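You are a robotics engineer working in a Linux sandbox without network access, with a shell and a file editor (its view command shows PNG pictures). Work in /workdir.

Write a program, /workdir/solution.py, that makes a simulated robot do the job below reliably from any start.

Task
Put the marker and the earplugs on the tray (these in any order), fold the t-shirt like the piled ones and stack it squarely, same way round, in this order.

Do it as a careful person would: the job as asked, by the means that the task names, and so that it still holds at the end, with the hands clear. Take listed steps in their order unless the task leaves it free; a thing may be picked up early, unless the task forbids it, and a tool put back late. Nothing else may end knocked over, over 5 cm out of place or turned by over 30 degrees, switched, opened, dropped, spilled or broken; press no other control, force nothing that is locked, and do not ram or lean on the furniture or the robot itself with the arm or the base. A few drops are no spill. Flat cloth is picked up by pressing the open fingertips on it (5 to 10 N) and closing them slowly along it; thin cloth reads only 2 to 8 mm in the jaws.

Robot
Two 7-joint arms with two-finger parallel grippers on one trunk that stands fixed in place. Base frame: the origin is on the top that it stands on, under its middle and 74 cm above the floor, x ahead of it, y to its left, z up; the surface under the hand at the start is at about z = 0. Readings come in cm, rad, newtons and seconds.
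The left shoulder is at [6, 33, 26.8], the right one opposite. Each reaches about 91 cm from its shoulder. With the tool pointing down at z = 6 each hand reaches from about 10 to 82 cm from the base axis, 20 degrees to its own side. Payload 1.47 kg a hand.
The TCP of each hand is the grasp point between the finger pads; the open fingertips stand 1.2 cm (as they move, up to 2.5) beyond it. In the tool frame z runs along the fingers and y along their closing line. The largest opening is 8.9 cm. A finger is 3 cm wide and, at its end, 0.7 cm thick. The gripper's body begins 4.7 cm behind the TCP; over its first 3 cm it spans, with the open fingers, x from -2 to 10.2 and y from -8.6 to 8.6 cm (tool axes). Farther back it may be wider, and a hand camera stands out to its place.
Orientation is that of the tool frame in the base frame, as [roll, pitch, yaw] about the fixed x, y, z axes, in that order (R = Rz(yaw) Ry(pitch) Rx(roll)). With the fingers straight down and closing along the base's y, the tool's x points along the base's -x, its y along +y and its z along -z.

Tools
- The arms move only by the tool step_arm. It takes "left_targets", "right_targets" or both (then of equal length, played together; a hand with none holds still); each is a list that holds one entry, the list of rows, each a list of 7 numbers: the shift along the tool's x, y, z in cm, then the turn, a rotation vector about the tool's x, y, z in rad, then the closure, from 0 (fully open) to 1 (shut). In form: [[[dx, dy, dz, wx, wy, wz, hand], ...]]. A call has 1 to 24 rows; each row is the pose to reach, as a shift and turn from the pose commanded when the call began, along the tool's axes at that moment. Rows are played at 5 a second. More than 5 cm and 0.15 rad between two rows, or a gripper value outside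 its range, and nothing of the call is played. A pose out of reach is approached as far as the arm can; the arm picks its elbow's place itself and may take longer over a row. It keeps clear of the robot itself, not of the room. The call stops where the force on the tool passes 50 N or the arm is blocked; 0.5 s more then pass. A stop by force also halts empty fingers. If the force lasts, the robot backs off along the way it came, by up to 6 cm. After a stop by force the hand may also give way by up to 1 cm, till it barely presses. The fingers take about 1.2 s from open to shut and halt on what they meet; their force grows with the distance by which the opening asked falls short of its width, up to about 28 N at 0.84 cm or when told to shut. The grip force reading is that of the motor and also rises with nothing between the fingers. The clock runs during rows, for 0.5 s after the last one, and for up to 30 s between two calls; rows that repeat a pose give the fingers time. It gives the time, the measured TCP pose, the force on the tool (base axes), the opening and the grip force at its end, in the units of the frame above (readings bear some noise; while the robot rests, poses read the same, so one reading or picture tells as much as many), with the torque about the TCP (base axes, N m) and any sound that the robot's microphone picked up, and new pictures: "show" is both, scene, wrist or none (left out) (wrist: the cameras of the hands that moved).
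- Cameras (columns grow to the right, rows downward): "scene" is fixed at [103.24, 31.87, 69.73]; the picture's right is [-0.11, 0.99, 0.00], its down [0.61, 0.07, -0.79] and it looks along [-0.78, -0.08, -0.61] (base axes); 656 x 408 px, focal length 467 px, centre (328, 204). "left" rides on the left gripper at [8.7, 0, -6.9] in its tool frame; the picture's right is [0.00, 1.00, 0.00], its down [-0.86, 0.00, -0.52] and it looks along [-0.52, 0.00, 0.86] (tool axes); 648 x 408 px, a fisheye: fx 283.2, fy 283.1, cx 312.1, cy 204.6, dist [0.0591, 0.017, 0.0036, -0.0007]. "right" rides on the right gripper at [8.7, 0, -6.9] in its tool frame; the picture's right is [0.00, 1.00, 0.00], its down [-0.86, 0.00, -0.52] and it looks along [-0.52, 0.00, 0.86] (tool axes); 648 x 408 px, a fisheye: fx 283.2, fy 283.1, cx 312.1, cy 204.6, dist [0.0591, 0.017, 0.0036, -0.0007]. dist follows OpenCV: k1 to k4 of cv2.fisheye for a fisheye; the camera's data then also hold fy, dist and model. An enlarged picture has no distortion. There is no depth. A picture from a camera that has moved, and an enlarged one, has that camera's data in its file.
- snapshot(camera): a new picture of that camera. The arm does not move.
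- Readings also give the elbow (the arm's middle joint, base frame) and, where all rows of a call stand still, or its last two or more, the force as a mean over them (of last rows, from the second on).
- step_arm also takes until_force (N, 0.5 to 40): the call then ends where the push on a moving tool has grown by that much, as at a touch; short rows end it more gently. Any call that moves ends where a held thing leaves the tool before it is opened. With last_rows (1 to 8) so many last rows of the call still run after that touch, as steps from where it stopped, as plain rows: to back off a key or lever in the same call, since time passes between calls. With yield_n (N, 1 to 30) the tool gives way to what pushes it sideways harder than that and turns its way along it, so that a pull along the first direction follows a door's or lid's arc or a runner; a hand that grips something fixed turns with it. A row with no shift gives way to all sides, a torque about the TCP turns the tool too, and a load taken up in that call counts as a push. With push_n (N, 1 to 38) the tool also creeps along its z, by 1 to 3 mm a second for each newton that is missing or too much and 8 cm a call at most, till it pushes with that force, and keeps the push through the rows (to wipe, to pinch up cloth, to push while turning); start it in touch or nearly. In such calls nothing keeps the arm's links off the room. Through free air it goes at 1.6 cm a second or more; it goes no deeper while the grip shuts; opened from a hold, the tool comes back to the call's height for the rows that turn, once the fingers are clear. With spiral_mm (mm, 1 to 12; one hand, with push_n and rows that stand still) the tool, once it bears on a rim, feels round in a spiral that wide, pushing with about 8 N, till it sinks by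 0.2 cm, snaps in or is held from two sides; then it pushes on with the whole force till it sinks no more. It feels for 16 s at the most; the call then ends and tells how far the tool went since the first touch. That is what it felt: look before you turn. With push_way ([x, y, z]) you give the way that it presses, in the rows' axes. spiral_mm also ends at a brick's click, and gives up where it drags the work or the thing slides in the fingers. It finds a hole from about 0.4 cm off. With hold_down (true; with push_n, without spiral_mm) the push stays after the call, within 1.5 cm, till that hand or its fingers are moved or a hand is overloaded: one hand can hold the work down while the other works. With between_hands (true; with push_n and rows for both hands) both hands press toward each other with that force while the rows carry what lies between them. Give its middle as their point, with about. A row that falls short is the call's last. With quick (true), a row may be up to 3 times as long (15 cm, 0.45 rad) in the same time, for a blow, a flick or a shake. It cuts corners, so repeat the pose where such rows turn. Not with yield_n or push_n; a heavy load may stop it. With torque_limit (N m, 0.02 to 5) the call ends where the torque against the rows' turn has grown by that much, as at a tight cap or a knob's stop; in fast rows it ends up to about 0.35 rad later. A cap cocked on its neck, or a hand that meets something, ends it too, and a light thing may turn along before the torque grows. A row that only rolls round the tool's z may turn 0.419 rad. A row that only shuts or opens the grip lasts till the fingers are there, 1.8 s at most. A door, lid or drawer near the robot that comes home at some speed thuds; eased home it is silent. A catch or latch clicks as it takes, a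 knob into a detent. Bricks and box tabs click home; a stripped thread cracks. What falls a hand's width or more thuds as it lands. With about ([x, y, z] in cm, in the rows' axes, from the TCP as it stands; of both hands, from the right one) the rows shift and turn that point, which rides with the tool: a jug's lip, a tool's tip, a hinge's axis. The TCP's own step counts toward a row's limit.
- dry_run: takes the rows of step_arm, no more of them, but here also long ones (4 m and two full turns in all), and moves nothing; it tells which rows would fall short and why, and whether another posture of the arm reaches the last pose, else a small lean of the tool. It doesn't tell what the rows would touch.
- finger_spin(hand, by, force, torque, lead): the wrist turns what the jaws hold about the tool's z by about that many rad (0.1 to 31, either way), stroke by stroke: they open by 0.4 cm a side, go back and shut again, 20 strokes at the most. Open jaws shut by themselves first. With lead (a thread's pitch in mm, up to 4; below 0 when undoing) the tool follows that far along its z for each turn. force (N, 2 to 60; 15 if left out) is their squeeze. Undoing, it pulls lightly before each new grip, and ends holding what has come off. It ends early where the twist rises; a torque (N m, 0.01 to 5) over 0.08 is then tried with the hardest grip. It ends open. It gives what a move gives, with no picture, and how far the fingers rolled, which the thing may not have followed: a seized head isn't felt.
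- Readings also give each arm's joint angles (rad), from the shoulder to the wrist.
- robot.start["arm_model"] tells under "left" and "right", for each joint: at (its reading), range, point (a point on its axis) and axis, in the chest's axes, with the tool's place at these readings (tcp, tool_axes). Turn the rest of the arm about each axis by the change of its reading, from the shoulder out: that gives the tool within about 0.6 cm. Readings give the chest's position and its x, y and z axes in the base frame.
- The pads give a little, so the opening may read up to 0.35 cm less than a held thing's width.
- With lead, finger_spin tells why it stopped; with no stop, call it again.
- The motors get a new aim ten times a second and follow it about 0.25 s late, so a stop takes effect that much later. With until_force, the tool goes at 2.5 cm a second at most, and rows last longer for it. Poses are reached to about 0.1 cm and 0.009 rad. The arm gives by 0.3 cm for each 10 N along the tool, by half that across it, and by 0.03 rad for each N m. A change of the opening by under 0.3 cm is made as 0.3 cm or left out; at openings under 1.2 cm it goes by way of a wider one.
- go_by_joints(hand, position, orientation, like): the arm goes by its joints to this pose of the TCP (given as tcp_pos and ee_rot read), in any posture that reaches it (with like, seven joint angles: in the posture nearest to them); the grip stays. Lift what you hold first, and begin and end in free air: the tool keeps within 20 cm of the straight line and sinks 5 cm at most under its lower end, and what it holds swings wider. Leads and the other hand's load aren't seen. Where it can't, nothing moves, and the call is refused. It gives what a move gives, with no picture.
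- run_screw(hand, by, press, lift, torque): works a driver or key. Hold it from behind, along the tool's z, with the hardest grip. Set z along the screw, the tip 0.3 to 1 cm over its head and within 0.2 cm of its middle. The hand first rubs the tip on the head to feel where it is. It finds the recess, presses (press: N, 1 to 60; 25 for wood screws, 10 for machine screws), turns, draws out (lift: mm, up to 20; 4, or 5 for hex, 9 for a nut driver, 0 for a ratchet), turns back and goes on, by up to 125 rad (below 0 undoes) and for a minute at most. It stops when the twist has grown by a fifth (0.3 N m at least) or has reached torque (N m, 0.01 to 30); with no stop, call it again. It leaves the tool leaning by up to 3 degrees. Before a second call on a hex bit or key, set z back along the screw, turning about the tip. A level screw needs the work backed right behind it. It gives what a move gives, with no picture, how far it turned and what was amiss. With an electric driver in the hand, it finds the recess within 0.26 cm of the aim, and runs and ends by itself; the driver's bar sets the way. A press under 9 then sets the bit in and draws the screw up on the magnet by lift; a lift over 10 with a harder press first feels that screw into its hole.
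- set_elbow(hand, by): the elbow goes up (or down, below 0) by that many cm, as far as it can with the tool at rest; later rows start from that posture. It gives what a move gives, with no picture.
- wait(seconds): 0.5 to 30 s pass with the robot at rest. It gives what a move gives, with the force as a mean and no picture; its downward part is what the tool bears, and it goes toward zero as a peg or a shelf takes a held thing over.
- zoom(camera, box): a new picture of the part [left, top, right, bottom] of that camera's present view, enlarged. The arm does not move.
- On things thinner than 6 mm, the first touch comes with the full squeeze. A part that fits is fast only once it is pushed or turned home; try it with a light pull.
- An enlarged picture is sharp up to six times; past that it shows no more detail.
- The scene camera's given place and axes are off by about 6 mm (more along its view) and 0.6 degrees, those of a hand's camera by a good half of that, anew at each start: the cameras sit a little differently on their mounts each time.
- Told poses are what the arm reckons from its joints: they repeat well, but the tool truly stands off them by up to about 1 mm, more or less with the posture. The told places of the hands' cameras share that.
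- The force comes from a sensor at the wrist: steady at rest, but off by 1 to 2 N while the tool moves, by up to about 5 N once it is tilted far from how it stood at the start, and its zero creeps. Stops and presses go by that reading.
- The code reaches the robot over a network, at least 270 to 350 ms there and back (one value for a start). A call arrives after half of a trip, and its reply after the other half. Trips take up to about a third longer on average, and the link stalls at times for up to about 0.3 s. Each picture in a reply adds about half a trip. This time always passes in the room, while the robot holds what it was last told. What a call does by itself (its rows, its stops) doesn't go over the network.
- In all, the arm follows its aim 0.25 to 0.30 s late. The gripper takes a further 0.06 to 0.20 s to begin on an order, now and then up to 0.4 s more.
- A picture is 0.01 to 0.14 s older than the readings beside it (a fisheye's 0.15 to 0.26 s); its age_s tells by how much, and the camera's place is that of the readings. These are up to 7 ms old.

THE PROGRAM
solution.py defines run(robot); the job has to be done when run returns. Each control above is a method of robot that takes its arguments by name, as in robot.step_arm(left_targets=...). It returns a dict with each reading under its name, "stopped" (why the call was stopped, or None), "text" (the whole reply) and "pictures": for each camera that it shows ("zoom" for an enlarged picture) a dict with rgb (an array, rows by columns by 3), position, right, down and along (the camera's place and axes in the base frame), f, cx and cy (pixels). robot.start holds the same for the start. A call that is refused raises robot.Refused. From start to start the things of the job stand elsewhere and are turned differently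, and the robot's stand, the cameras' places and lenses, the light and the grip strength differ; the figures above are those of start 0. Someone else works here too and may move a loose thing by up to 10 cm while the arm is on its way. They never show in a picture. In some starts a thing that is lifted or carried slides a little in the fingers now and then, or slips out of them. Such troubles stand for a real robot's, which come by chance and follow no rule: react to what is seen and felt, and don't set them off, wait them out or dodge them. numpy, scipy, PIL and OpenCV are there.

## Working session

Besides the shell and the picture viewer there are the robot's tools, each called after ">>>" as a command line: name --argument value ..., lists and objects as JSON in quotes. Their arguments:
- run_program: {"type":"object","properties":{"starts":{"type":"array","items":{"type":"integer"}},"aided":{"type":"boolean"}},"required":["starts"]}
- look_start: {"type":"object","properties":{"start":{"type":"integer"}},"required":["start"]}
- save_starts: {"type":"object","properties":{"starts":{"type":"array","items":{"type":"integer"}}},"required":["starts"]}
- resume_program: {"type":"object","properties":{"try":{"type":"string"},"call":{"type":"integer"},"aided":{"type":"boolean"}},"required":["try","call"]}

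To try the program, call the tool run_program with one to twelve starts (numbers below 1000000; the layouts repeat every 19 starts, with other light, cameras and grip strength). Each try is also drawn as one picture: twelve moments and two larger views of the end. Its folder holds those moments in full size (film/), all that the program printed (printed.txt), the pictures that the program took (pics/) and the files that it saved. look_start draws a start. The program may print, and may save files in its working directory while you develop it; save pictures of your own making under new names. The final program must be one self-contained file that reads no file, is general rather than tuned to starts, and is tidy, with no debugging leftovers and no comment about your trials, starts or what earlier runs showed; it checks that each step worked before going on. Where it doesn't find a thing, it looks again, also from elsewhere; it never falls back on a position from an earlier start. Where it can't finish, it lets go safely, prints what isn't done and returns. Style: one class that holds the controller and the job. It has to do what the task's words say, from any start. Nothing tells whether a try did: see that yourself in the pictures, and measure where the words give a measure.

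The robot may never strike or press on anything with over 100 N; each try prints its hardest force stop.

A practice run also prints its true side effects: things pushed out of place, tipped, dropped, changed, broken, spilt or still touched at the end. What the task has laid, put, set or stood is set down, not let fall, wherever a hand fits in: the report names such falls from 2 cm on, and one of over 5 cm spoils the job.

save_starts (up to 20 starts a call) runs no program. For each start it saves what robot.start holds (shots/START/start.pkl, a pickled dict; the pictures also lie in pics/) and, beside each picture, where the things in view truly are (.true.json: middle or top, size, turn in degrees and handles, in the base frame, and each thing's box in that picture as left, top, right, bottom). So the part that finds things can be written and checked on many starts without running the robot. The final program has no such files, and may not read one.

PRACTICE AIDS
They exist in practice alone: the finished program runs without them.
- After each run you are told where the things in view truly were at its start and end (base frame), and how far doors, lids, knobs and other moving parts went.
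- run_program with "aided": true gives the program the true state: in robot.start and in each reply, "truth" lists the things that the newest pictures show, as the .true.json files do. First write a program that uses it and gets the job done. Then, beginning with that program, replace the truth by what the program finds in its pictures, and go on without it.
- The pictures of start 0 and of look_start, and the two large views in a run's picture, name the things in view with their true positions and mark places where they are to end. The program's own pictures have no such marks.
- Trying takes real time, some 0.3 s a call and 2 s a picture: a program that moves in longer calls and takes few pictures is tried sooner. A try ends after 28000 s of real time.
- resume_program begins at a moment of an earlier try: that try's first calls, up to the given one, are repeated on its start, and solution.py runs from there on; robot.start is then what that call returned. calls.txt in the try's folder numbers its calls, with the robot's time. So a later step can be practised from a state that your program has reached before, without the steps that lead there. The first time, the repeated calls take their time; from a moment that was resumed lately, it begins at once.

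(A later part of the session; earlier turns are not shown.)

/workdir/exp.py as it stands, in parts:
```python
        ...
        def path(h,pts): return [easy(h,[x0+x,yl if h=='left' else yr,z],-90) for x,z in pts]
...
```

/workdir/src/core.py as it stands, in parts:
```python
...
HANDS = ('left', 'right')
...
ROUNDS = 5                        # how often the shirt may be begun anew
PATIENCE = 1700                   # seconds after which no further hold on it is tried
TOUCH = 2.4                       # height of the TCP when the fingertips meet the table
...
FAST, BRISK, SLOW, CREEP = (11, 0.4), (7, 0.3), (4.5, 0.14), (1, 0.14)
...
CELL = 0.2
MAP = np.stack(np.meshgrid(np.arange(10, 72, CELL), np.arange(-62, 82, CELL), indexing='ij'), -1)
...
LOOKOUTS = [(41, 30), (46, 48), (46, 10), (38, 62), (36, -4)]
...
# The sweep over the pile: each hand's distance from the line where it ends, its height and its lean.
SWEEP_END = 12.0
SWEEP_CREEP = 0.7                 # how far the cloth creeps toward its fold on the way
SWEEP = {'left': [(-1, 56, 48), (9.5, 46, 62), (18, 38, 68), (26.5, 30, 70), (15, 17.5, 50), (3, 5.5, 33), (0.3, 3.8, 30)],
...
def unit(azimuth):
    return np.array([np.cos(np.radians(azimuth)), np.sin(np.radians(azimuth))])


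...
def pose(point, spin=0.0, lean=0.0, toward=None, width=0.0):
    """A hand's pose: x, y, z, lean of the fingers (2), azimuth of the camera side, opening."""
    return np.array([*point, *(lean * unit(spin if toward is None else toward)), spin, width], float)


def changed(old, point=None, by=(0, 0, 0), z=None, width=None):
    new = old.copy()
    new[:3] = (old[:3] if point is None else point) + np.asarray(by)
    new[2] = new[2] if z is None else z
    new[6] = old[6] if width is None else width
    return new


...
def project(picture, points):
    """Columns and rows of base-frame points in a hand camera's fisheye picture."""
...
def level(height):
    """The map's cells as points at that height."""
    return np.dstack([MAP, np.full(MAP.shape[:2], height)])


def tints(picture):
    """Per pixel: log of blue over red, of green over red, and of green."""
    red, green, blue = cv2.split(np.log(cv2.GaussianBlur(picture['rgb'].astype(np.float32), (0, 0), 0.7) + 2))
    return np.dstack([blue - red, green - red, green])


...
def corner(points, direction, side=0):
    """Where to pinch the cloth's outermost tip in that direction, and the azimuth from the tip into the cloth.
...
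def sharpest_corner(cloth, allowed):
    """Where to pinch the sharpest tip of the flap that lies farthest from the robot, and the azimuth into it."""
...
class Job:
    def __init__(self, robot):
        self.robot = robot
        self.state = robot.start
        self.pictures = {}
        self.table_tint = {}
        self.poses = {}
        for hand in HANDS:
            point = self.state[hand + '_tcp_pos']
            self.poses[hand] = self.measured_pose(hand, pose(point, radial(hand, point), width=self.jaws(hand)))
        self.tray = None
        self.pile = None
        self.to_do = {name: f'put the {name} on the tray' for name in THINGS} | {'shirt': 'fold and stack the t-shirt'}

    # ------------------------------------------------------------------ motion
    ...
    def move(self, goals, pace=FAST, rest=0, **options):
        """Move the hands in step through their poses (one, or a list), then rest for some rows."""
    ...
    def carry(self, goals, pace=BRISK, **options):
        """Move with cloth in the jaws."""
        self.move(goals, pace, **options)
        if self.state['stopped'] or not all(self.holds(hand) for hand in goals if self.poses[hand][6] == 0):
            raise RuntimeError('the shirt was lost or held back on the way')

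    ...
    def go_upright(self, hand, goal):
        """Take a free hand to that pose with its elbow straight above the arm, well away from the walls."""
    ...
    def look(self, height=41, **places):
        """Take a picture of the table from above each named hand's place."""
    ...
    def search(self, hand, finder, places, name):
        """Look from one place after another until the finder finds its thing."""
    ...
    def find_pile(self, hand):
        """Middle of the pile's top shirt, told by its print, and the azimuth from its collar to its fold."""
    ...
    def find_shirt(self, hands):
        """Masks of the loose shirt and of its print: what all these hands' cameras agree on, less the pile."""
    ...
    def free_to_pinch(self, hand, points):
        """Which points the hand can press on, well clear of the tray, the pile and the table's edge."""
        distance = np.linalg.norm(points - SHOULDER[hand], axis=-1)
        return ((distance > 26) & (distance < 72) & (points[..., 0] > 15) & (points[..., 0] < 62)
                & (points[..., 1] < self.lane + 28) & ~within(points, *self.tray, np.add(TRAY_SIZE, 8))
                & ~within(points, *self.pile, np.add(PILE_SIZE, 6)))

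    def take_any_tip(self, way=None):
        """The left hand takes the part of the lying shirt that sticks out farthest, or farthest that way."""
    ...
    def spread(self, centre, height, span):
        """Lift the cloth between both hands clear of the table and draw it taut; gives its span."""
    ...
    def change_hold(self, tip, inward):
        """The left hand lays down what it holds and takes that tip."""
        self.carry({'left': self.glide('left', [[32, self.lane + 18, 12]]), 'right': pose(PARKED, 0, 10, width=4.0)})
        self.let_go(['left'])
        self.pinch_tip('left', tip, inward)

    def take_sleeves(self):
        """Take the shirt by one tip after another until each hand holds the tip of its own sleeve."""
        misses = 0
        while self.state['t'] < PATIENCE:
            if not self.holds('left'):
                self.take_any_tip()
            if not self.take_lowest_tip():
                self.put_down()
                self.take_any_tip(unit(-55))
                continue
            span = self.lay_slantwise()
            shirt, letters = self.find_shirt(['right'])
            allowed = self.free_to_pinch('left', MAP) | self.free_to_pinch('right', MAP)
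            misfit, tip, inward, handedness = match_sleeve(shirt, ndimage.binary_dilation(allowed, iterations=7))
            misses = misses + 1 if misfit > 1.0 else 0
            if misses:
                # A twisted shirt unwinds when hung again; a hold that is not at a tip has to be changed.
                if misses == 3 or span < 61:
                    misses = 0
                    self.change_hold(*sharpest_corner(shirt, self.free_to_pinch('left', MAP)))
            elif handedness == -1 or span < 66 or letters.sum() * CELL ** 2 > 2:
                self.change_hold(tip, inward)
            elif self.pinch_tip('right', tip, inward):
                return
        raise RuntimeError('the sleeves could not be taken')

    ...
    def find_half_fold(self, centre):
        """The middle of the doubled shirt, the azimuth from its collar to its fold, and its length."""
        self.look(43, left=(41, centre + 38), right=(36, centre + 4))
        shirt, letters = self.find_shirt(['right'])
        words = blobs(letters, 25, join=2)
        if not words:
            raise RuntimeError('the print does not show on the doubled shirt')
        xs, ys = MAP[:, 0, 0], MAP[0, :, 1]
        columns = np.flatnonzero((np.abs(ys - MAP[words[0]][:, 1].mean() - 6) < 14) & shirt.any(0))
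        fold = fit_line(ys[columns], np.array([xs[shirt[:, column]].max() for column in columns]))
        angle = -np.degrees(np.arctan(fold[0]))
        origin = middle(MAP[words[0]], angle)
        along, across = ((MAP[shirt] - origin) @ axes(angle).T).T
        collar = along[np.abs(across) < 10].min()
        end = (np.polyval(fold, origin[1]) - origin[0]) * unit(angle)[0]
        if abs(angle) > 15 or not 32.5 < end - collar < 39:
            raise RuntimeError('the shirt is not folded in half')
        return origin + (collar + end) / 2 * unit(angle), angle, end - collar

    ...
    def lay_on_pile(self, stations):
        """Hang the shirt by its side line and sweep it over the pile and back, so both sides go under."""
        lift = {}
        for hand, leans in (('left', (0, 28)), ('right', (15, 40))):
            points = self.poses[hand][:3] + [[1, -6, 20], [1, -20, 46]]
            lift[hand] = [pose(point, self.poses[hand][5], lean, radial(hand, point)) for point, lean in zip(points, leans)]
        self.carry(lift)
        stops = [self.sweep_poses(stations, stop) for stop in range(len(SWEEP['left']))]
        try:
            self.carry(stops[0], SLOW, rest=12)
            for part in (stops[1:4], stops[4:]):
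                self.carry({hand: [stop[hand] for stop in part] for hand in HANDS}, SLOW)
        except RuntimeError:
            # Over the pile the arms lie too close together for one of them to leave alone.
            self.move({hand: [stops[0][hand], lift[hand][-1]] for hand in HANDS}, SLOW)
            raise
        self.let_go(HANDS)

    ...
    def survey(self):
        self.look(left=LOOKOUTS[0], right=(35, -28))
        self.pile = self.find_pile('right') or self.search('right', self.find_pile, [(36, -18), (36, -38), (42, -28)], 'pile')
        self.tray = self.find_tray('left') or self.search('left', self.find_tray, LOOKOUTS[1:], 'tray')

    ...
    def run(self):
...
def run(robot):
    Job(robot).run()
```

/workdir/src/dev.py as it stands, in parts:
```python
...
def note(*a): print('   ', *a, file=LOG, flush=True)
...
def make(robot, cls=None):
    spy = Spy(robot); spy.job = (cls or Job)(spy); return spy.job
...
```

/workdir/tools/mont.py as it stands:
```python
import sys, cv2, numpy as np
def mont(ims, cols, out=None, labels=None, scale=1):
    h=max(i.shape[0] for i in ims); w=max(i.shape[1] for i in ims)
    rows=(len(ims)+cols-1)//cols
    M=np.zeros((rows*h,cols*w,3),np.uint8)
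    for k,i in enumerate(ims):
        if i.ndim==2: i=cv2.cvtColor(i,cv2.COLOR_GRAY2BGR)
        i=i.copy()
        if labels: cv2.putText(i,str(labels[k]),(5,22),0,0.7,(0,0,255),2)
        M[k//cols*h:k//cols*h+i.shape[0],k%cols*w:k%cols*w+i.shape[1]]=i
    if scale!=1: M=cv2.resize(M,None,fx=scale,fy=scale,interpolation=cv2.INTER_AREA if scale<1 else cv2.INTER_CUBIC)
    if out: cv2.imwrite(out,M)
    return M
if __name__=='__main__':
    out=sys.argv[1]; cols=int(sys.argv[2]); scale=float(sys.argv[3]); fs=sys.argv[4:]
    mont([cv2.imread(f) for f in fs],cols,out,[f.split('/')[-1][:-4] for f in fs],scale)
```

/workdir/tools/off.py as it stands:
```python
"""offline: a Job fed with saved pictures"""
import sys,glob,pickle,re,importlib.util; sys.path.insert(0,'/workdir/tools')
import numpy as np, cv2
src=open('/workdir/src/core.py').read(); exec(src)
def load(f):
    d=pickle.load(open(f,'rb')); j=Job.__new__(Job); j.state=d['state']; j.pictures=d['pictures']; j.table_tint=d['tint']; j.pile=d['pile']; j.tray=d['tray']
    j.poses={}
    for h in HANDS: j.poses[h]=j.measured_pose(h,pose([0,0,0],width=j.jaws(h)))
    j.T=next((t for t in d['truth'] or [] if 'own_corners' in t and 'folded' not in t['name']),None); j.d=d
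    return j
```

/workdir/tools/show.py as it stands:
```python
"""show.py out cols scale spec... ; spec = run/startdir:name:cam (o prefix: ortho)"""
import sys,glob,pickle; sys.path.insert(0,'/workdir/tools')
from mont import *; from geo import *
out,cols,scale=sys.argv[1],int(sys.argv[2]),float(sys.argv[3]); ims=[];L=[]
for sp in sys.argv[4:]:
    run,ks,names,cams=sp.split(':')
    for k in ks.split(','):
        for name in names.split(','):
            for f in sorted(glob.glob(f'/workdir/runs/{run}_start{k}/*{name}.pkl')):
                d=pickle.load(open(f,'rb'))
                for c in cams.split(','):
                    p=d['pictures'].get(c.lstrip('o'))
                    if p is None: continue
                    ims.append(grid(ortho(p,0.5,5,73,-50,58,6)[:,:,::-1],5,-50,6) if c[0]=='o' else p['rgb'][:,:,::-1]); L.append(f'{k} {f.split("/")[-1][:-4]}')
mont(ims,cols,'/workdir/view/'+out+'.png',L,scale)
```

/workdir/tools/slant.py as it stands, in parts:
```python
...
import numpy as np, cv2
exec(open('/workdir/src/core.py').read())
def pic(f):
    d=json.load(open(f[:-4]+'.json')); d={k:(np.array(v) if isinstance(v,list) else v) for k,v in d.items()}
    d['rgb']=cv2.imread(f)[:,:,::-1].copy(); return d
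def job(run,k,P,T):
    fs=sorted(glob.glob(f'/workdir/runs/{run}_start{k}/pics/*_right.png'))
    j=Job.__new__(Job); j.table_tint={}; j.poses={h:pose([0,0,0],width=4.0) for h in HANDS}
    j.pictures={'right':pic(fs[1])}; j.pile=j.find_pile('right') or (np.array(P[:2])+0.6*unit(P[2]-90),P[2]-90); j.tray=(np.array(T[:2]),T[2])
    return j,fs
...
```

View /workdir/view/a.png

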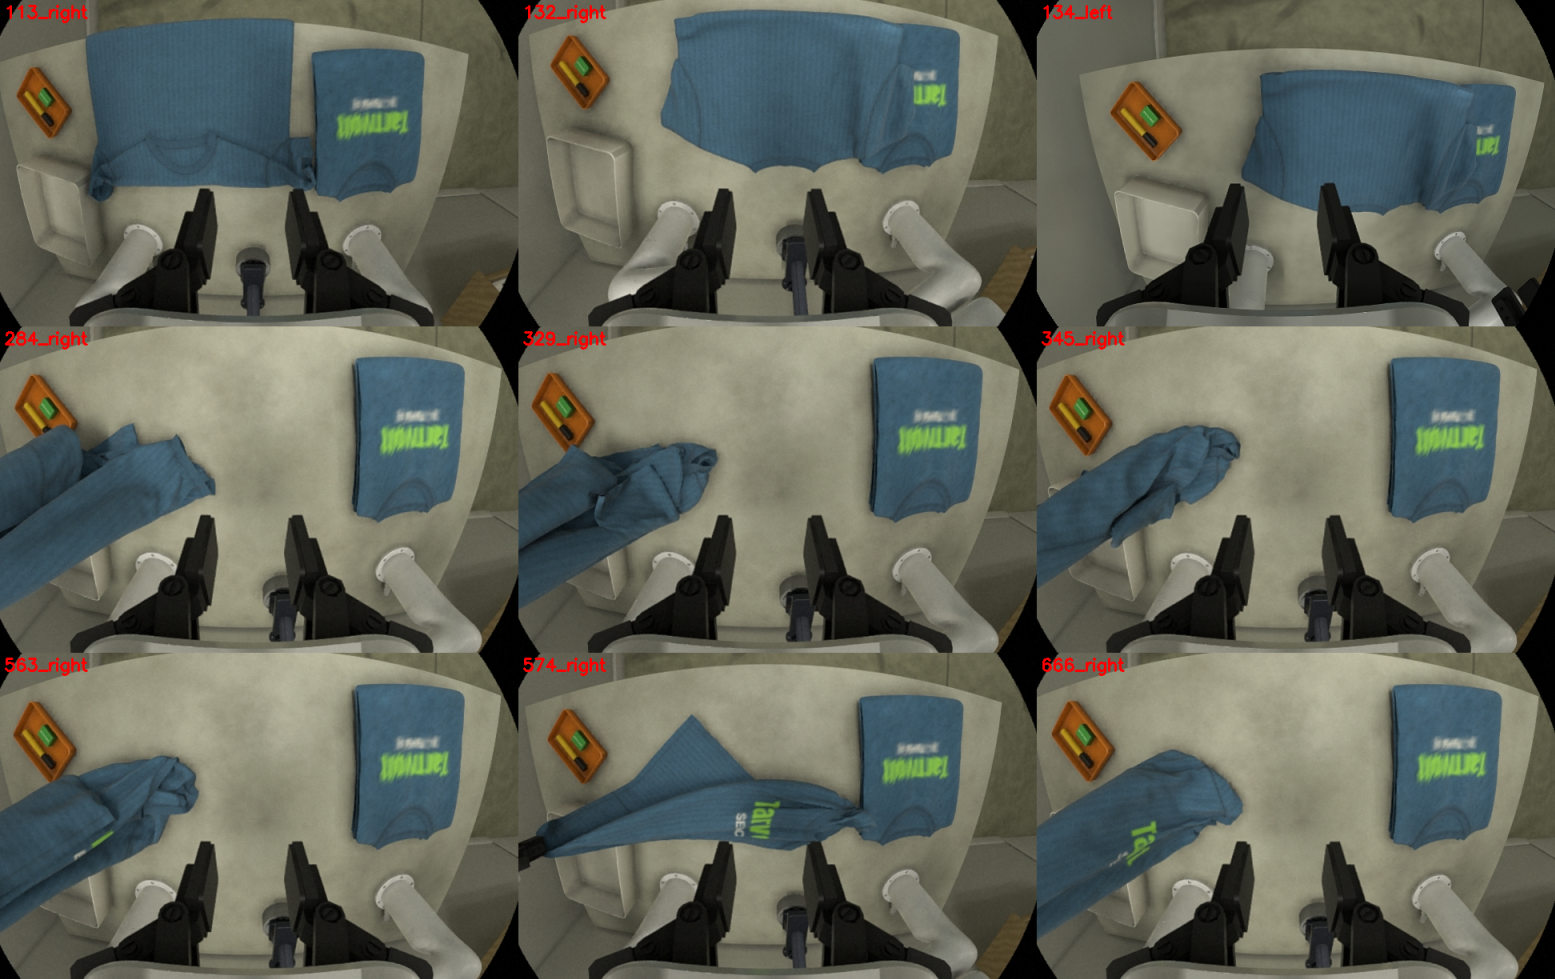

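View /workdir/view/b.png

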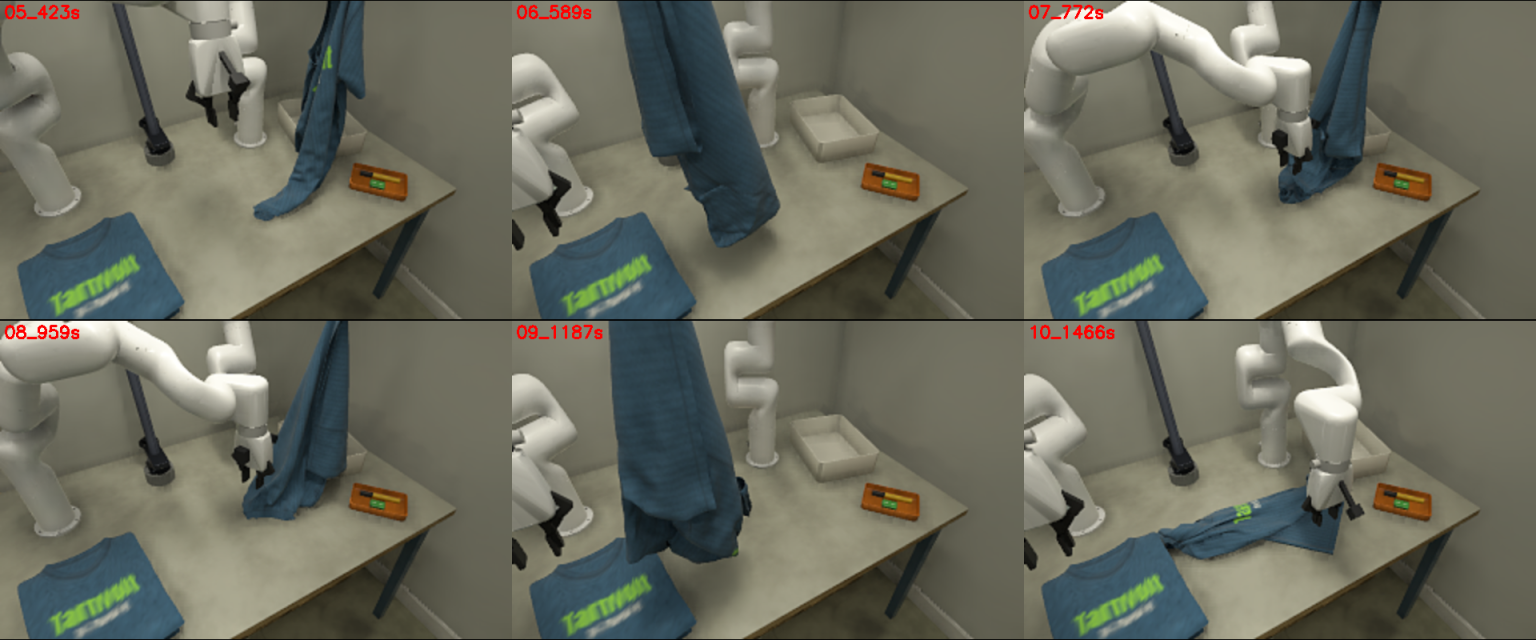

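```bash
cd /workdir && cat > tools/face.py <<'EOF'
import sys,glob,pickle,re; sys.path.insert(0,'/workdir/tools')
from off import *
from mont import mont
ims=[];L=[]
for f in sorted(glob.glob('/workdir/runs/01[467]_start*/*spread.carry.pkl')+glob.glob('/workdir/runs/020_start*/*spread.carry.pkl')):
    d=pickle.load(open(f,'rb')); st=d['state']
    if st['left_tcp_pos'][2]<64 or 'scene' not in d['pictures']: continue
    p=d['pictures']['scene']; lane=(st['left_tcp_pos'][1]+st['right_tcp_pos'][1])/2
    ys,zs=np.arange(lane-15,lane+15,CELL),np.arange(56,28,-CELL)
    P=np.stack(np.broadcast_arrays(52.,ys,zs[:,None]),-1)-p['position']
    x,y,z=(P@p[a] for a in ('right','down','along'))
    u,v=(p['cx']+p['f']*x/z).astype(np.float32),(p['cy']+p['f']*y/z).astype(np.float32)
    t=cv2.remap(tints(p),u,v,cv2.INTER_LINEAR,borderValue=(np.nan,)*3)
    med=np.nanmedian(t.reshape(-1,3),0); b,g,l=np.moveaxis(t-med,-1,0)
    m=(b-g<-0.6)&(l>0.2)
    name=re.findall(r'(\d+)_start(\d+)/(\d+)',f)[0]
    print(name,f'lane {lane:.1f} med',med.round(2),'area %.1f'%(m.sum()*CELL**2), 'abs %.1f'%(((t[...,1]-t[...,0]>0.5)&(t[...,1]>0.1)).sum()*CELL**2),'seen %.2f'%np.isfinite(b).mean())
    im=cv2.remap(np.ascontiguousarray(p['rgb'][:,:,::-1]),u,v,cv2.INTER_LINEAR); im=cv2.convertScaleAbs(im,alpha=1.5)
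    ims.append(im); L.append(':'.join(name[:2]))
mont(ims,10,'/workdir/view/a.png',L,1)
EOF
python3 tools/face.py; cat runs/023_start114/pics/000_scene.json
```

```text
('014', '0', '051') lane 16.6 med [0.5  0.35 4.25] area 0.0 abs 0.0 seen 1.00
('014', '1', '057') lane 14.7 med [0.61 0.43 4.59] area 0.0 abs 0.0 seen 1.00
('014', '12', '056') lane 10.4 med [0.41 0.26 4.13] area 0.0 abs 0.0 seen 0.97
('014', '15', '057') lane 10.8 med [0.5  0.35 4.77] area 0.0 abs 0.0 seen 1.00
('014', '18', '069') lane 5.9 med [0.54 0.36 4.68] area 0.0 abs 0.0 seen 1.00
('014', '2', '062') lane 11.4 med [0.63 0.43 3.67] area 0.0 abs 0.0 seen 1.00
('014', '3', '056') lane 9.0 med [0.53 0.36 4.69] area 0.0 abs 0.0 seen 1.00
('014', '4', '053') lane 9.6 med [0.68 0.44 4.61] area 0.0 abs 0.0 seen 1.00
('014', '5', '065') lane 15.7 med [0.43 0.27 4.8 ] area 0.0 abs 0.0 seen 0.99
('014', '6', '055') lane 21.4 med [0.47 0.33 4.34] area 0.0 abs 0.0 seen 1.00
('014', '7', '051') lane 15.6 med [0.53 0.37 4.18] area 0.0 abs 0.0 seen 1.00
('014', '9', '061') lane 10.6 med [0.56 0.37 3.89] area 0.0 abs 0.0 seen 0.98
('016', '19', '074') lane 17.0 med [0.2  0.13 4.91] area 0.0 abs 0.0 seen 0.93
('016', '19', '158') lane 16.6 med [0.17 0.13 4.06] area 0.0 abs 0.0 seen 0.92
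('016', '22', '062') lane 9.1 med [0.47 0.32 3.92] area 0.0 abs 0.0 seen 0.87
('016', '25', '054') lane 21.5 med [0.4  0.31 3.32] area 0.0 abs 0.0 seen 0.83
('016', '26', '052') lane 14.4 med [0.54 0.34 4.71] area 0.0 abs 0.0 seen 1.00
('016', '27', '059') lane 14.7 med [0.55 0.39 4.56] area 0.0 abs 0.0 seen 1.00
('016', '29', '054') lane 13.8 med [0.49 0.34 3.58] area 0.0 abs 0.0 seen 0.70
('016', '30', '059') lane 17.0 med [0.58 0.36 4.81] area 0.0 abs 0.0 seen 1.00
('016', '32', '052') lane 14.3 med [0.62 0.42 3.79] area 0.0 abs 0.0 seen 1.00
('016', '33', '052') lane 15.4 med [0.48 0.33 3.88] area 0.0 abs 0.0 seen 1.00
('016', '35', '230') lane 12.8 med [0.43 0.27 4.  ] area 0.0 abs 0.0 seen 0.80
('016', '36', '052') lane 15.6 med [0.62 0.38 4.53] area 0.0 abs 0.0 seen 1.00
('016', '37', '052') lane 5.8 med [0.65 0.42 4.35] area 0.0 abs 0.0 seen 1.00
('017', '40', '057') lane 12.4 med [0.35 0.25 3.69] area 0.0 abs 0.0 seen 0.79
('017', '41', '062') lane 10.0 med [0.48 0.33 4.49] area 0.0 abs 0.0 seen 1.00
('017', '42', '061') lane 9.6 med [0.53 0.34 4.7 ] area 0.0 abs 0.0 seen 1.00
('017', '43', '052') lane 16.0 med [0.61 0.41 4.2 ] area 0.0 abs 0.0 seen 1.00
('017', '46', '072') lane 14.6 med [0.56 0.38 3.91] area 0.0 abs 0.0 seen 1.00
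('017', '47', '054') lane 10.4 med [0.54 0.35 3.92] area 0.0 abs 0.0 seen 1.00
('017', '48', '054') lane 13.4 med [0.42 0.27 3.69] area 0.0 abs 0.0 seen 0.78
('017', '51', '289') lane 13.9 med [0.49 0.29 3.94] area 0.0 abs 0.0 seen 1.00
('017', '52', '054') lane 15.4 med [0.56 0.36 4.73] area 0.0 abs 0.0 seen 1.00
('017', '53', '054') lane 10.5 med [0.67 0.4  4.33] area 0.0 abs 0.0 seen 1.00
('017', '54', '053') lane 12.4 med [0.48 0.33 4.7 ] area 0.0 abs 0.0 seen 0.95
('017', '55', '052') lane 15.4 med [0.48 0.33 4.69] area 0.0 abs 0.0 seen 0.92
('020', '19', '052') lane 16.7 med [0.21 0.14 4.99] area 0.0 abs 0.0 seen 0.93
('020', '19', '136') lane 16.6 med [0.14 0.11 4.29] area 0.2 abs 6.3 seen 0.92
('020', '19', '211') lane 16.8 med [0.2  0.13 4.7 ] area 0.0 abs 0.0 seen 0.93
('020', '22', '052') lane 8.8 med [0.48 0.32 3.83] area 0.0 abs 0.0 seen 0.86
('020', '25', '054') lane 21.6 med [0.41 0.31 3.33] area 0.0 abs 0.0 seen 0.83
('020', '25', '153') lane 21.5 med [0.45 0.31 3.86] area 0.0 abs 0.0 seen 0.83
('020', '25', '283') lane 21.5 med [0.41 0.31 3.45] area 0.0 abs 0.0 seen 0.83
('020', '26', '160') lane 12.8 med [0.46 0.29 4.13] area 0.0 abs 0.0 seen 1.00
('020', '27', '279') lane 14.3 med [0.52 0.4  4.02] area 0.0 abs 0.0 seen 1.00
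('020', '29', '054') lane 13.8 med [0.44 0.3  3.67] area 0.0 abs 0.0 seen 0.70
('020', '29', '091') lane 13.8 med [0.65 0.45 3.86] area 0.0 abs 0.0 seen 0.70
('020', '30', '061') lane 16.9 med [0.58 0.36 4.71] area 0.0 abs 0.0 seen 1.00
('020', '30', '268') lane 17.0 med [0.53 0.33 4.17] area 0.0 abs 0.0 seen 1.00
('020', '32', '054') lane 14.3 med [0.66 0.44 3.81] area 0.0 abs 0.0 seen 1.00
('020', '32', '133') lane 14.5 med [0.66 0.44 3.82] area 0.0 abs 0.0 seen 1.00
('020', '33', '057') lane 15.3 med [0.47 0.33 3.83] area 0.0 abs 0.0 seen 1.00
('020', '33', '145') lane 15.3 med [0.5  0.35 3.79] area 0.0 abs 0.0 seen 1.00
('020', '35', '065') lane 13.0 med [0.42 0.27 3.87] area 0.0 abs 0.0 seen 0.81
('020', '36', '059') lane 15.6 med [0.61 0.37 4.53] area 0.0 abs 0.0 seen 1.00
('020', '36', '178') lane 15.6 med [0.61 0.37 3.7 ] area 0.0 abs 0.0 seen 1.00
('020', '37', '074') lane 5.7 med [0.65 0.42 4.49] area 0.0 abs 0.0 seen 1.00
{"position": [92.28, -14.93, 70.01], "right": [0.5074, 0.8617, 0.0], "down": [0.549, -0.3233, -0.7708], "along": [-0.6642, 0.3911, -0.6371], "f": 400.5, "cx": 328.0, "cy": 204.0, "age_s": 0.071}
```

View /workdir/view/a.png

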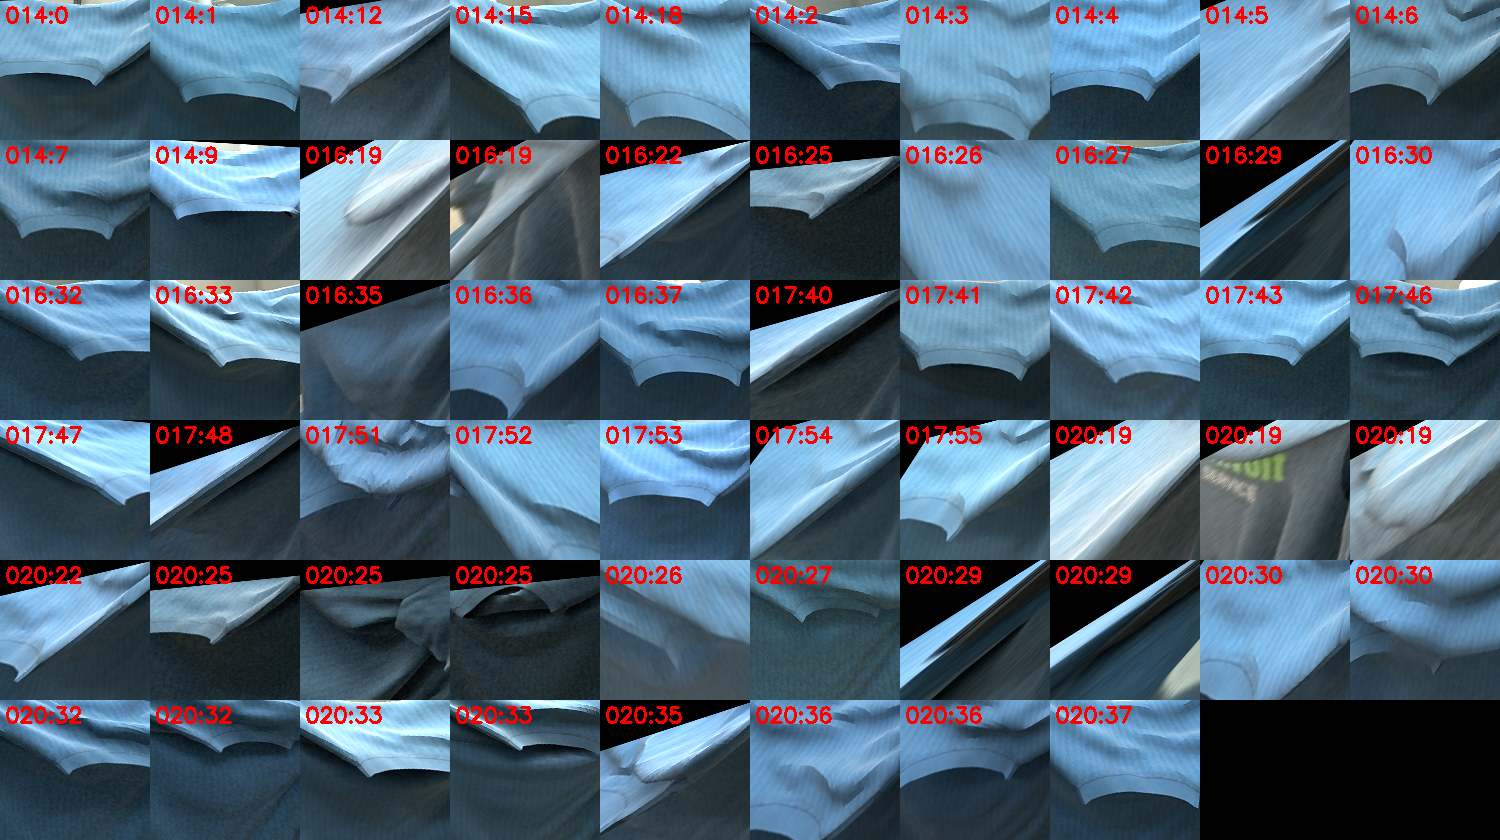

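```bash
cd /workdir && for k in 115 119 120; do ls runs/023_start$k/pics | grep png | tr '\n' ' '; echo; done; python3 - <<'EOF'
import glob,subprocess
fs=[]
for k in (115,119,120):
    r=sorted(glob.glob(f'/workdir/runs/023_start{k}/pics/*_right.png')); fs+=[r[-4],r[-3],r[-2]]
subprocess.run(['python3','/workdir/tools/mont.py','/workdir/view/a.png','3','0.8']+fs)
EOF
python3 tools/show.py b 3 0.8 020:25:lay_slantwise.look,find_fold_line.look,find_half_fold.look:right; grep -n -E "match_sleeve|!!|= find_shirt" runs/020_start25/log.txt | sed -n '1,200p' | tail -22; grep -n -E "match_sleeve|!!" runs/020_start19/log.txt
```

```text
000_left.png 000_right.png 000_scene.png 001_left.png 001_right.png 002_left.png 003_left.png 009_left.png 015_left.png 016_left.png 018_left.png 023_left.png 030_left.png 031_left.png 031_right.png 035_left.png 035_right.png 048_right.png 050_right.png 064_right.png 079_left.png 079_right.png 080_left.png 098_left.png 098_right.png 115_right.png 116_left.png 117_left.png 
000_left.png 000_right.png 000_scene.png 001_left.png 001_right.png 002_left.png 003_left.png 009_left.png 016_left.png 017_left.png 018_left.png 024_left.png 030_left.png 032_left.png 032_right.png 033_left.png 033_right.png 048_right.png 050_right.png 064_right.png 079_right.png 080_right.png 085_right.png 087_right.png 092_right.png 093_right.png 106_right.png 119_right.png 120_right.png 132_right.png 145_left.png 145_right.png 146_left.png 163_left.png 163_right.png 179_right.png 180_left.png 181_left.png 
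000_left.png 000_right.png 000_scene.png 001_left.png 001_right.png 002_left.png 003_left.png 009_left.png 015_left.png 016_left.png 018_left.png 023_left.png 030_left.png 034_left.png 034_right.png 038_left.png 038_right.png 052_right.png 054_right.png 068_right.png 082_left.png 082_right.png 083_left.png 102_left.png 102_right.png 119_right.png 120_left.png 121_left.png 
483:    = find_shirt (<15759>, <581>)
503:    = find_shirt (<29019>, <0>)
516:    = find_shirt (<28443>, <0>)
529:    = find_shirt (<34496>, <0>)
551:    = find_shirt (<40440>, <0>)
553:    = match_sleeve (0.95, [49.46, 25.53], 147.98, 1)
575:    = find_shirt (<39324>, <0>)
597:    = find_shirt (<44634>, <41>)
599:    = match_sleeve (0.74, [50.88, 4.58], 134.57, 1)
619:    = find_shirt (<45863>, <0>)
620:    = find_shirt (<46655>, <0>)
651:    = find_shirt (<31792>, <0>)
652:    !! find_half_fold the print does not show on the doubled shirt
655:    = find_shirt (<30585>, <0>)
658:    = find_shirt (<30567>, <0>)
678:    = find_shirt (<16281>, <0>)
691:    = find_shirt (<19999>, <0>)
704:    = find_shirt (<28137>, <0>)
712:    = find_shirt (<14790>, <0>)
715:    = find_shirt (<15064>, <0>)
724:    !! take_sleeves the sleeves could not be taken
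728:    !! fold_and_stack no attempt at the t-shirt worked
103:    = match_sleeve (0.31, [55.89, -3.78], 129.45, 1)
276:    = match_sleeve (0.65, [53.26, 15.93], 146.85, 1)
288:    !! lay_open the hands do not hold the sleeve tips
341:    = match_sleeve (0.70, [50.46, 13.25], 144.04, 1)
387:    = match_sleeve (0.63, [52.48, 0.76], 130.03, 1)
433:    = match_sleeve (0.64, [47.1, -2.14], 129.07, 1)
```

View /workdir/view/a.png

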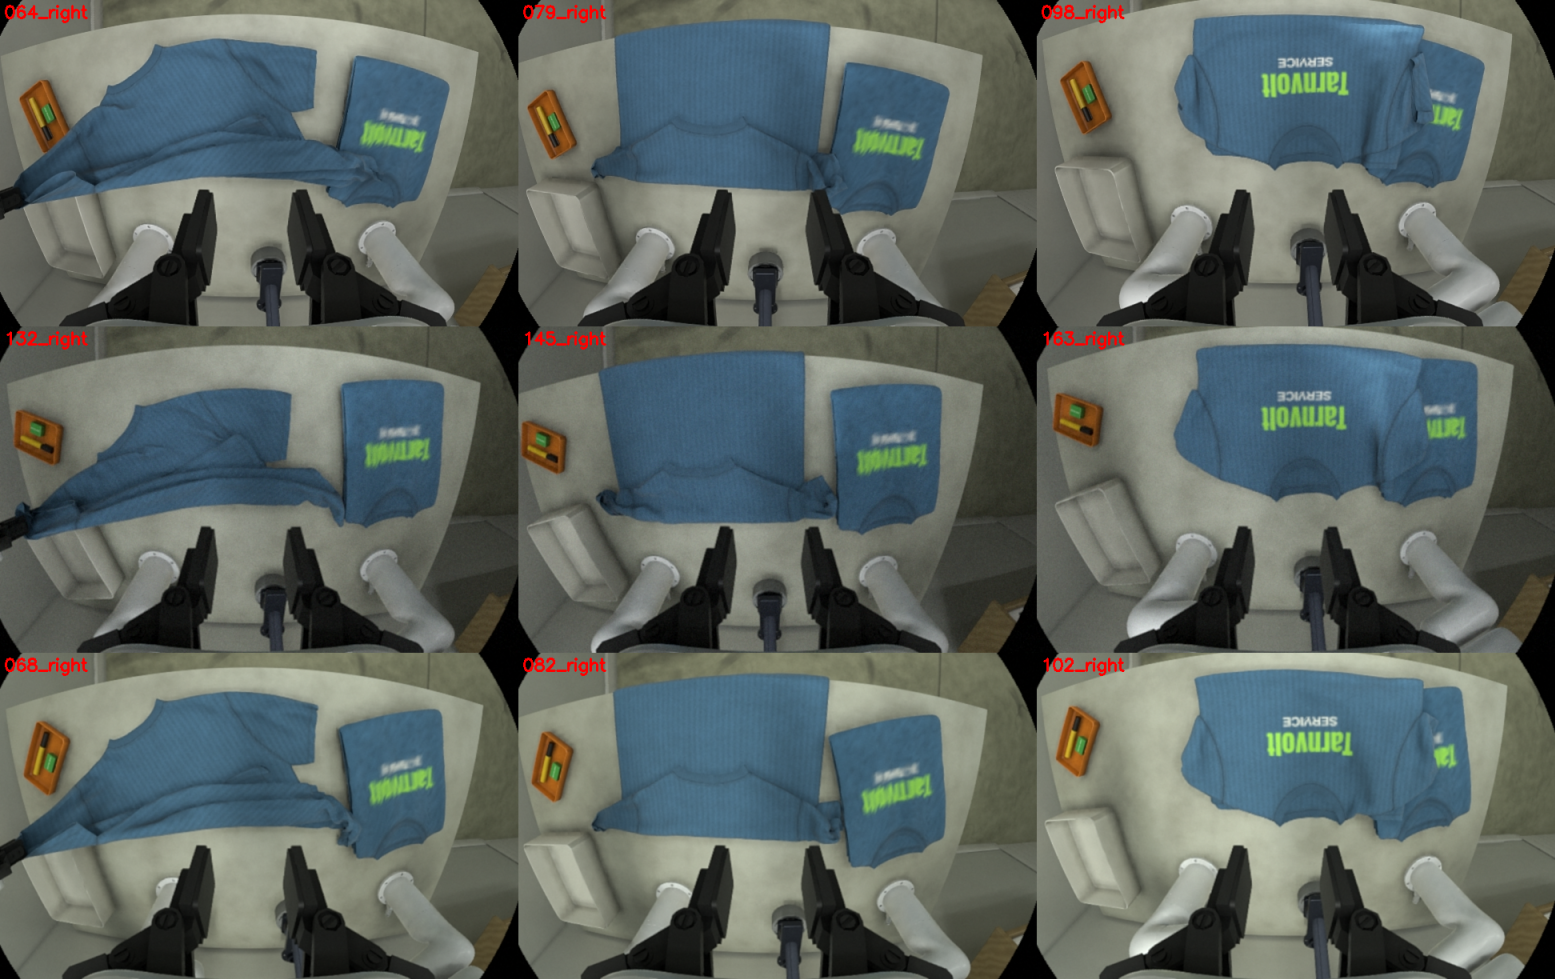

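```bash
cd /workdir && python3 - <<'EOF'
import glob,re
out=[]
for f in sorted(glob.glob('runs/01[467]_start*/log.txt')+glob.glob('runs/020_start*/log.txt')):
    last=None
    for line in open(f):
        m=re.search(r'= find_shirt \(<(\d+)>, <(\d+)>\)',line)
        if m: last=int(m.group(2))
        m=re.search(r'= match_sleeve \(([\d.]+),.*, (-?1)\)',line)
        if m and float(m.group(1))<=1 and m.group(2)=='1': out.append((last,f[5:16]))
print(len(out),'zero:',sum(n==0 for n,_ in out)); print(sorted(o for o in out if o[0]))
EOF
cat > tools/resleeve.py <<'EOF'
import sys; sys.path.insert(0,'/workdir/tools')
from slant import *
S={114:(40.1,-26.9,97),115:(35.9,-28.2,85),116:(39.4,-31.5,81),117:(36.1,-34.1,76),118:(38.1,-33.1,84),119:(39.6,-28.2,99),120:(37.2,-23.9,106),121:(42.1,-27.8,92),122:(36.9,-29.5,99),123:(39.7,-32.4,92),124:(41.5,-28.8,90),125:(37.4,-27.1,98)}
T={114:(48.4,56.1,39),115:(43.2,59.4,20),116:(47.4,55.2,130),117:(51.4,50.1,54),118:(49.1,47,-38),119:(45.9,64.5,68),120:(46.4,65.9,145),121:(50.9,63.1,102),122:(42.6,55.4,0),123:(45.1,62.2,0),124:(48,51,-55),125:(43,54.6,-34)}
ims=[];L=[]
for k,P in S.items():
    j,fs=job('023',k,P,T[k]); p=pic(fs[-2] if k!=114 else [f for f in fs if '132_right' in f][0]); j.pictures={'right':p}
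    points=MAP[j.find_shirt(['right'])[0]]; free=points[j.free_to_pinch('left',points)]
    u,v=project(p,level(0.5)); im=cv2.convertScaleAbs(cv2.remap(np.ascontiguousarray(p['rgb'][:,:,::-1]),u,v,cv2.INTER_LINEAR),alpha=1.4)
    px=lambda q:(int((q[1]+62)/CELL),int((q[0]-10)/CELL))
    for a,col in ((95,(0,0,255)),):
        o=unit(a); tip=free[(free@o).argmax()]; near=(np.linalg.norm(points-tip,axis=1)<6)&((points-tip)@o<CELL)
        s,inw=corner(points[near],o,1); print(k,f'lane {j.lane:.1f}',tip.round(1),s.round(1),round(inw))
        for sg in (1,-1):
            c=s+sg*2.3*unit(inw+90); cv2.line(im,px(c-1.5*unit(inw)),px(c+1.5*unit(inw)),col,3)
    ims.append(im[:,300:600]); L.append(str(k))
mont(ims,4,'/workdir/view/a.png',L,1)
EOF
python3 tools/resleeve.py
```

```text
67 zero: 60
[(41, '020_start25'), (97, '020_start36'), (131, '020_start33'), (266, '020_start32'), (409, '020_start19'), (722, '020_start27'), (979, '017_start51')]
114 lane 16.3 [34.  32.8] [37.3 31.3] -72
115 lane 14.7 [37.6 31.6] [40.4 29.6] -81
116 lane 11.3 [36.6 31.4] [39.4 29.1] -88
117 lane 8.9 [35.8 32.6] [38.3 30.4] -84
118 lane 10.3 [38.  32.4] [40.2 30.1] -87
119 lane 15.7 [37.2 33.8] [39.4 31.2] -95
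120 lane 21.3 [35. 33.] [38.3 31.2] -78
121 lane 14.7 [36.8 31. ] [39.4 28.9] -82
122 lane 14.7 [35.4 31.4] [38.3 29.3] -84
123 lane 10.9 [37.  32.6] [40.4 31.1] -73
124 lane 13.7 [37.2 31.4] [40.1 29.5] -80
125 lane 16.7 [35.8 33. ] [39.2 31.2] -78
```

View /workdir/view/a.png

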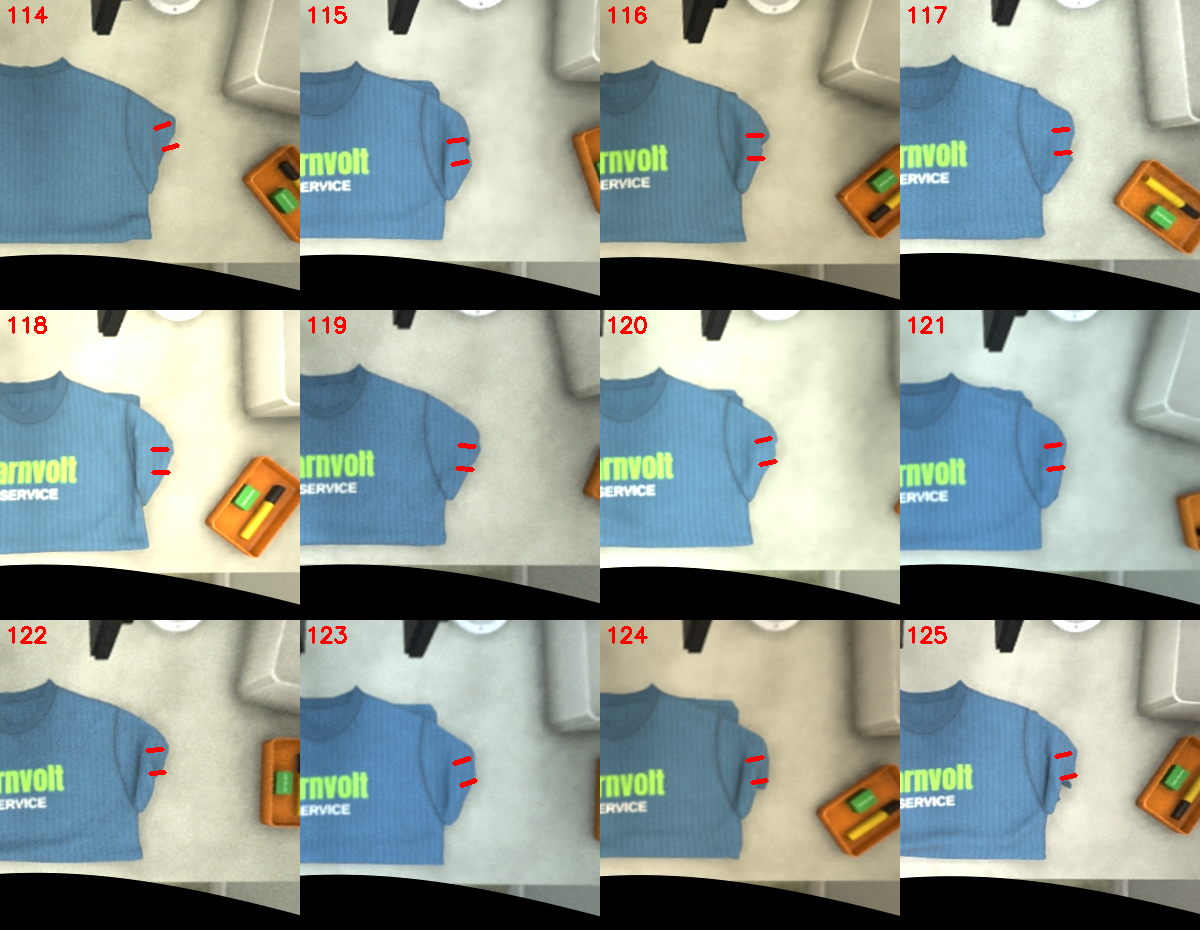

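```bash
cd /workdir && python3 - <<'EOF'
s=open('src/core.py').read()
def rep(old,new):
    global s
    assert s.count(old)==1,old; s=s.replace(old,new)
rep("PATIENCE = 1700 ","PATIENCE = 1200 ")
rep("SWEEP_END = 12.0","SWEEP_END = 12.3")
rep("SWEEP_CREEP = 0.7 ","SWEEP_CREEP = 1.1 ")
rep('''        self.pile = None
        self.to_do''','''        self.pile = None
        self.face_down = False
        self.to_do''')
rep('''        misses = 0
        while self.state['t'] < PATIENCE:
''','''        misses = blind_changes = 0
        wrong_sleeve, self.face_down = self.face_down, False
        if wrong_sleeve:
            self.take_any_tip(unit(95))
        while self.state['t'] < PATIENCE:
''')
rep('''                    misses = 0
                    self.change_hold(*sharpest_corner(shirt, self.free_to_pinch('left', MAP)))
            elif handedness == -1 or span < 66 or letters.sum() * CELL ** 2 > 2:
                self.change_hold(tip, inward)
''','''                    misses, blind_changes = 0, blind_changes + 1
                    # Now and then the low end is taken, lest the two hem corners only ever take turns.
                    part = MAP[..., 1] < (np.inf if blind_changes % 3 else self.lane - 5)
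                    self.change_hold(*sharpest_corner(shirt, self.free_to_pinch('left', MAP) & part))
            elif wrong_sleeve or handedness == -1 or span < 66 or letters.sum() * CELL ** 2 > 0.4:
                wrong_sleeve = False
                self.change_hold(tip, inward)
''')
rep('''        if not words:
            raise RuntimeError('the print does not show on the doubled shirt')
''','''        if not words:
            self.face_down = True
            raise RuntimeError('the print does not show on the doubled shirt')
''')
open('src/core.py','w').write(s)
EOF
diff src/core_023.py src/core.py
cat > src/var.py <<'EOF'

class Test(Job):
    def holds(s, hand): return s.poses[hand][6] == 0
def run(robot):
    j = make(robot, Test); j.survey(); note('= lane', j.lane)
    j.look(48, right=j.pile[0]); j.pile = j.find_pile('right') or j.pile
    for st in ({'left': -12.7, 'right': 15.7}, {'left': -11.5, 'right': 14.5}):
        j.look(left=(43, j.lane + 15), right=(43, j.lane - 25))
        j.go_upright('right', pose([55, 16, 14], 0, width=4)); j.go_upright('left', pose([28, 16, 14], 0, width=4))
        j.move({h: changed(j.poses[h], width=0.0, z=13) for h in HANDS}, SLOW)
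        j.lay_on_pile(st); j.move({'left': pose([*LOOKOUTS[0], 41], 0, 10, width=4.0)}); j.look(48, right=j.pile[0])
EOF
cat src/core.py src/dev.py src/var.py | sed 's/\[\[1, -6, 20\], \[1, -20, 46\]\]/[[1, -6, 10], [1, -20, 36]]/' > solution.py && python3 -m py_compile solution.py && echo ok; head -3 runs/022_start22/calls.txt
```

```text
18c18
< PATIENCE = 1700                   # seconds after which no further hold on it is tried
---
> PATIENCE = 1200                   # seconds after which no further hold on it is tried
44,45c44,45
< SWEEP_END = 12.0
< SWEEP_CREEP = 0.7                 # how far the cloth creeps toward its fold on the way
---
> SWEEP_END = 12.3
> SWEEP_CREEP = 1.1                 # how far the cloth creeps toward its fold on the way
271a272
>         self.face_down = False
698c699,702
<         misses = 0
---
>         misses = blind_changes = 0
>         wrong_sleeve, self.face_down = self.face_down, False
>         if wrong_sleeve:
>             self.take_any_tip(unit(95))
714,716c718,723
<                     misses = 0
<                     self.change_hold(*sharpest_corner(shirt, self.free_to_pinch('left', MAP)))
<             elif handedness == -1 or span < 66 or letters.sum() * CELL ** 2 > 2:
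---
>                     misses, blind_changes = 0, blind_changes + 1
>                     # Now and then the low end is taken, lest the two hem corners only ever take turns.
>                     part = MAP[..., 1] < (np.inf if blind_changes % 3 else self.lane - 5)
>                     self.change_hold(*sharpest_corner(shirt, self.free_to_pinch('left', MAP) & part))
>             elif wrong_sleeve or handedness == -1 or span < 66 or letters.sum() * CELL ** 2 > 0.4:
>                 wrong_sleeve = False
796a804
>             self.face_down = True
ok
1 2.8 s step_arm
2 4.9 s step_arm
3 7.9 s go_by_joints
```

>>> resume_program --try "022_start22" --call 1 --aided true

```text
start 22: the program crashed; ended at 26 s after 11 calls; force stops 0; side effects: none; picture: runs/024_start22/film.png
truly, at the start (base frame, cm): marker middle [48.2, -4.8, 0.8], turned -2.0 degrees; tray middle [51.0, 50.3, 1.4], turned -126.0 degrees; earplugs middle [48.7, 25.5, 1.0], turned -4.0 degrees; blue t-shirt middle [30.1, 10.5, 4.1], its own corners (two of the hem, then the upper outer ends) [[39.6, 11.8, 0.9], [29.3, 8.3, 0.1], [38.7, 21.2, 0.8], [37.7, 4.1, 0.1]], the middle of its top edge [19.5, 14.0, 0.4], 12% lying open; washing basket middle [20.1, 57.1, 4.5], turned -174.0 degrees
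truly, at the end (base frame, cm): marker middle [48.2, -4.8, 0.8], turned -2.0 degrees; tray middle [51.0, 50.3, 1.4], turned -126.0 degrees; earplugs middle [48.7, 25.5, 1.0], turned -4.0 degrees; blue t-shirt middle [27.6, -14.4, 4.5], its own corners (two of the hem, then the upper outer ends) [[35.4, -16.5, 0.1], [28.5, -15.5, 0.6], [17.1, -10.7, 0.1], [32.9, -22.6, 4.3]], the middle of its top edge [17.5, -22.5, 0.3], 17% lying open
Traceback (most recent call last):
  File "solution.py", line 1008, in run
    j.lay_on_pile(st); j.move({'left': pose([*LOOKOUTS[0], 41], 0, 10, width=4.0)}); j.look(48, right=j.pile[0])
    ~~~~~~~~~~~~~^^^^
  File "solution.py", line 982, in inner
    try: out = fn(*a, **k)
               ~~^^^^^^^^^
  File "solution.py", line 856, in lay_on_pile
    self.carry(stops[0], SLOW, rest=12)
    ~~~~~~~~~~^^^^^^^^^^^^^^^^^^^^^^^^^
  File "solution.py", line 982, in inner
    try: out = fn(*a, **k)
               ~~^^^^^^^^^
  File "solution.py", line 348, in carry
    raise RuntimeError('the shirt was lost or held back on the way')
RuntimeError: the shirt was lost or held back on the way
```

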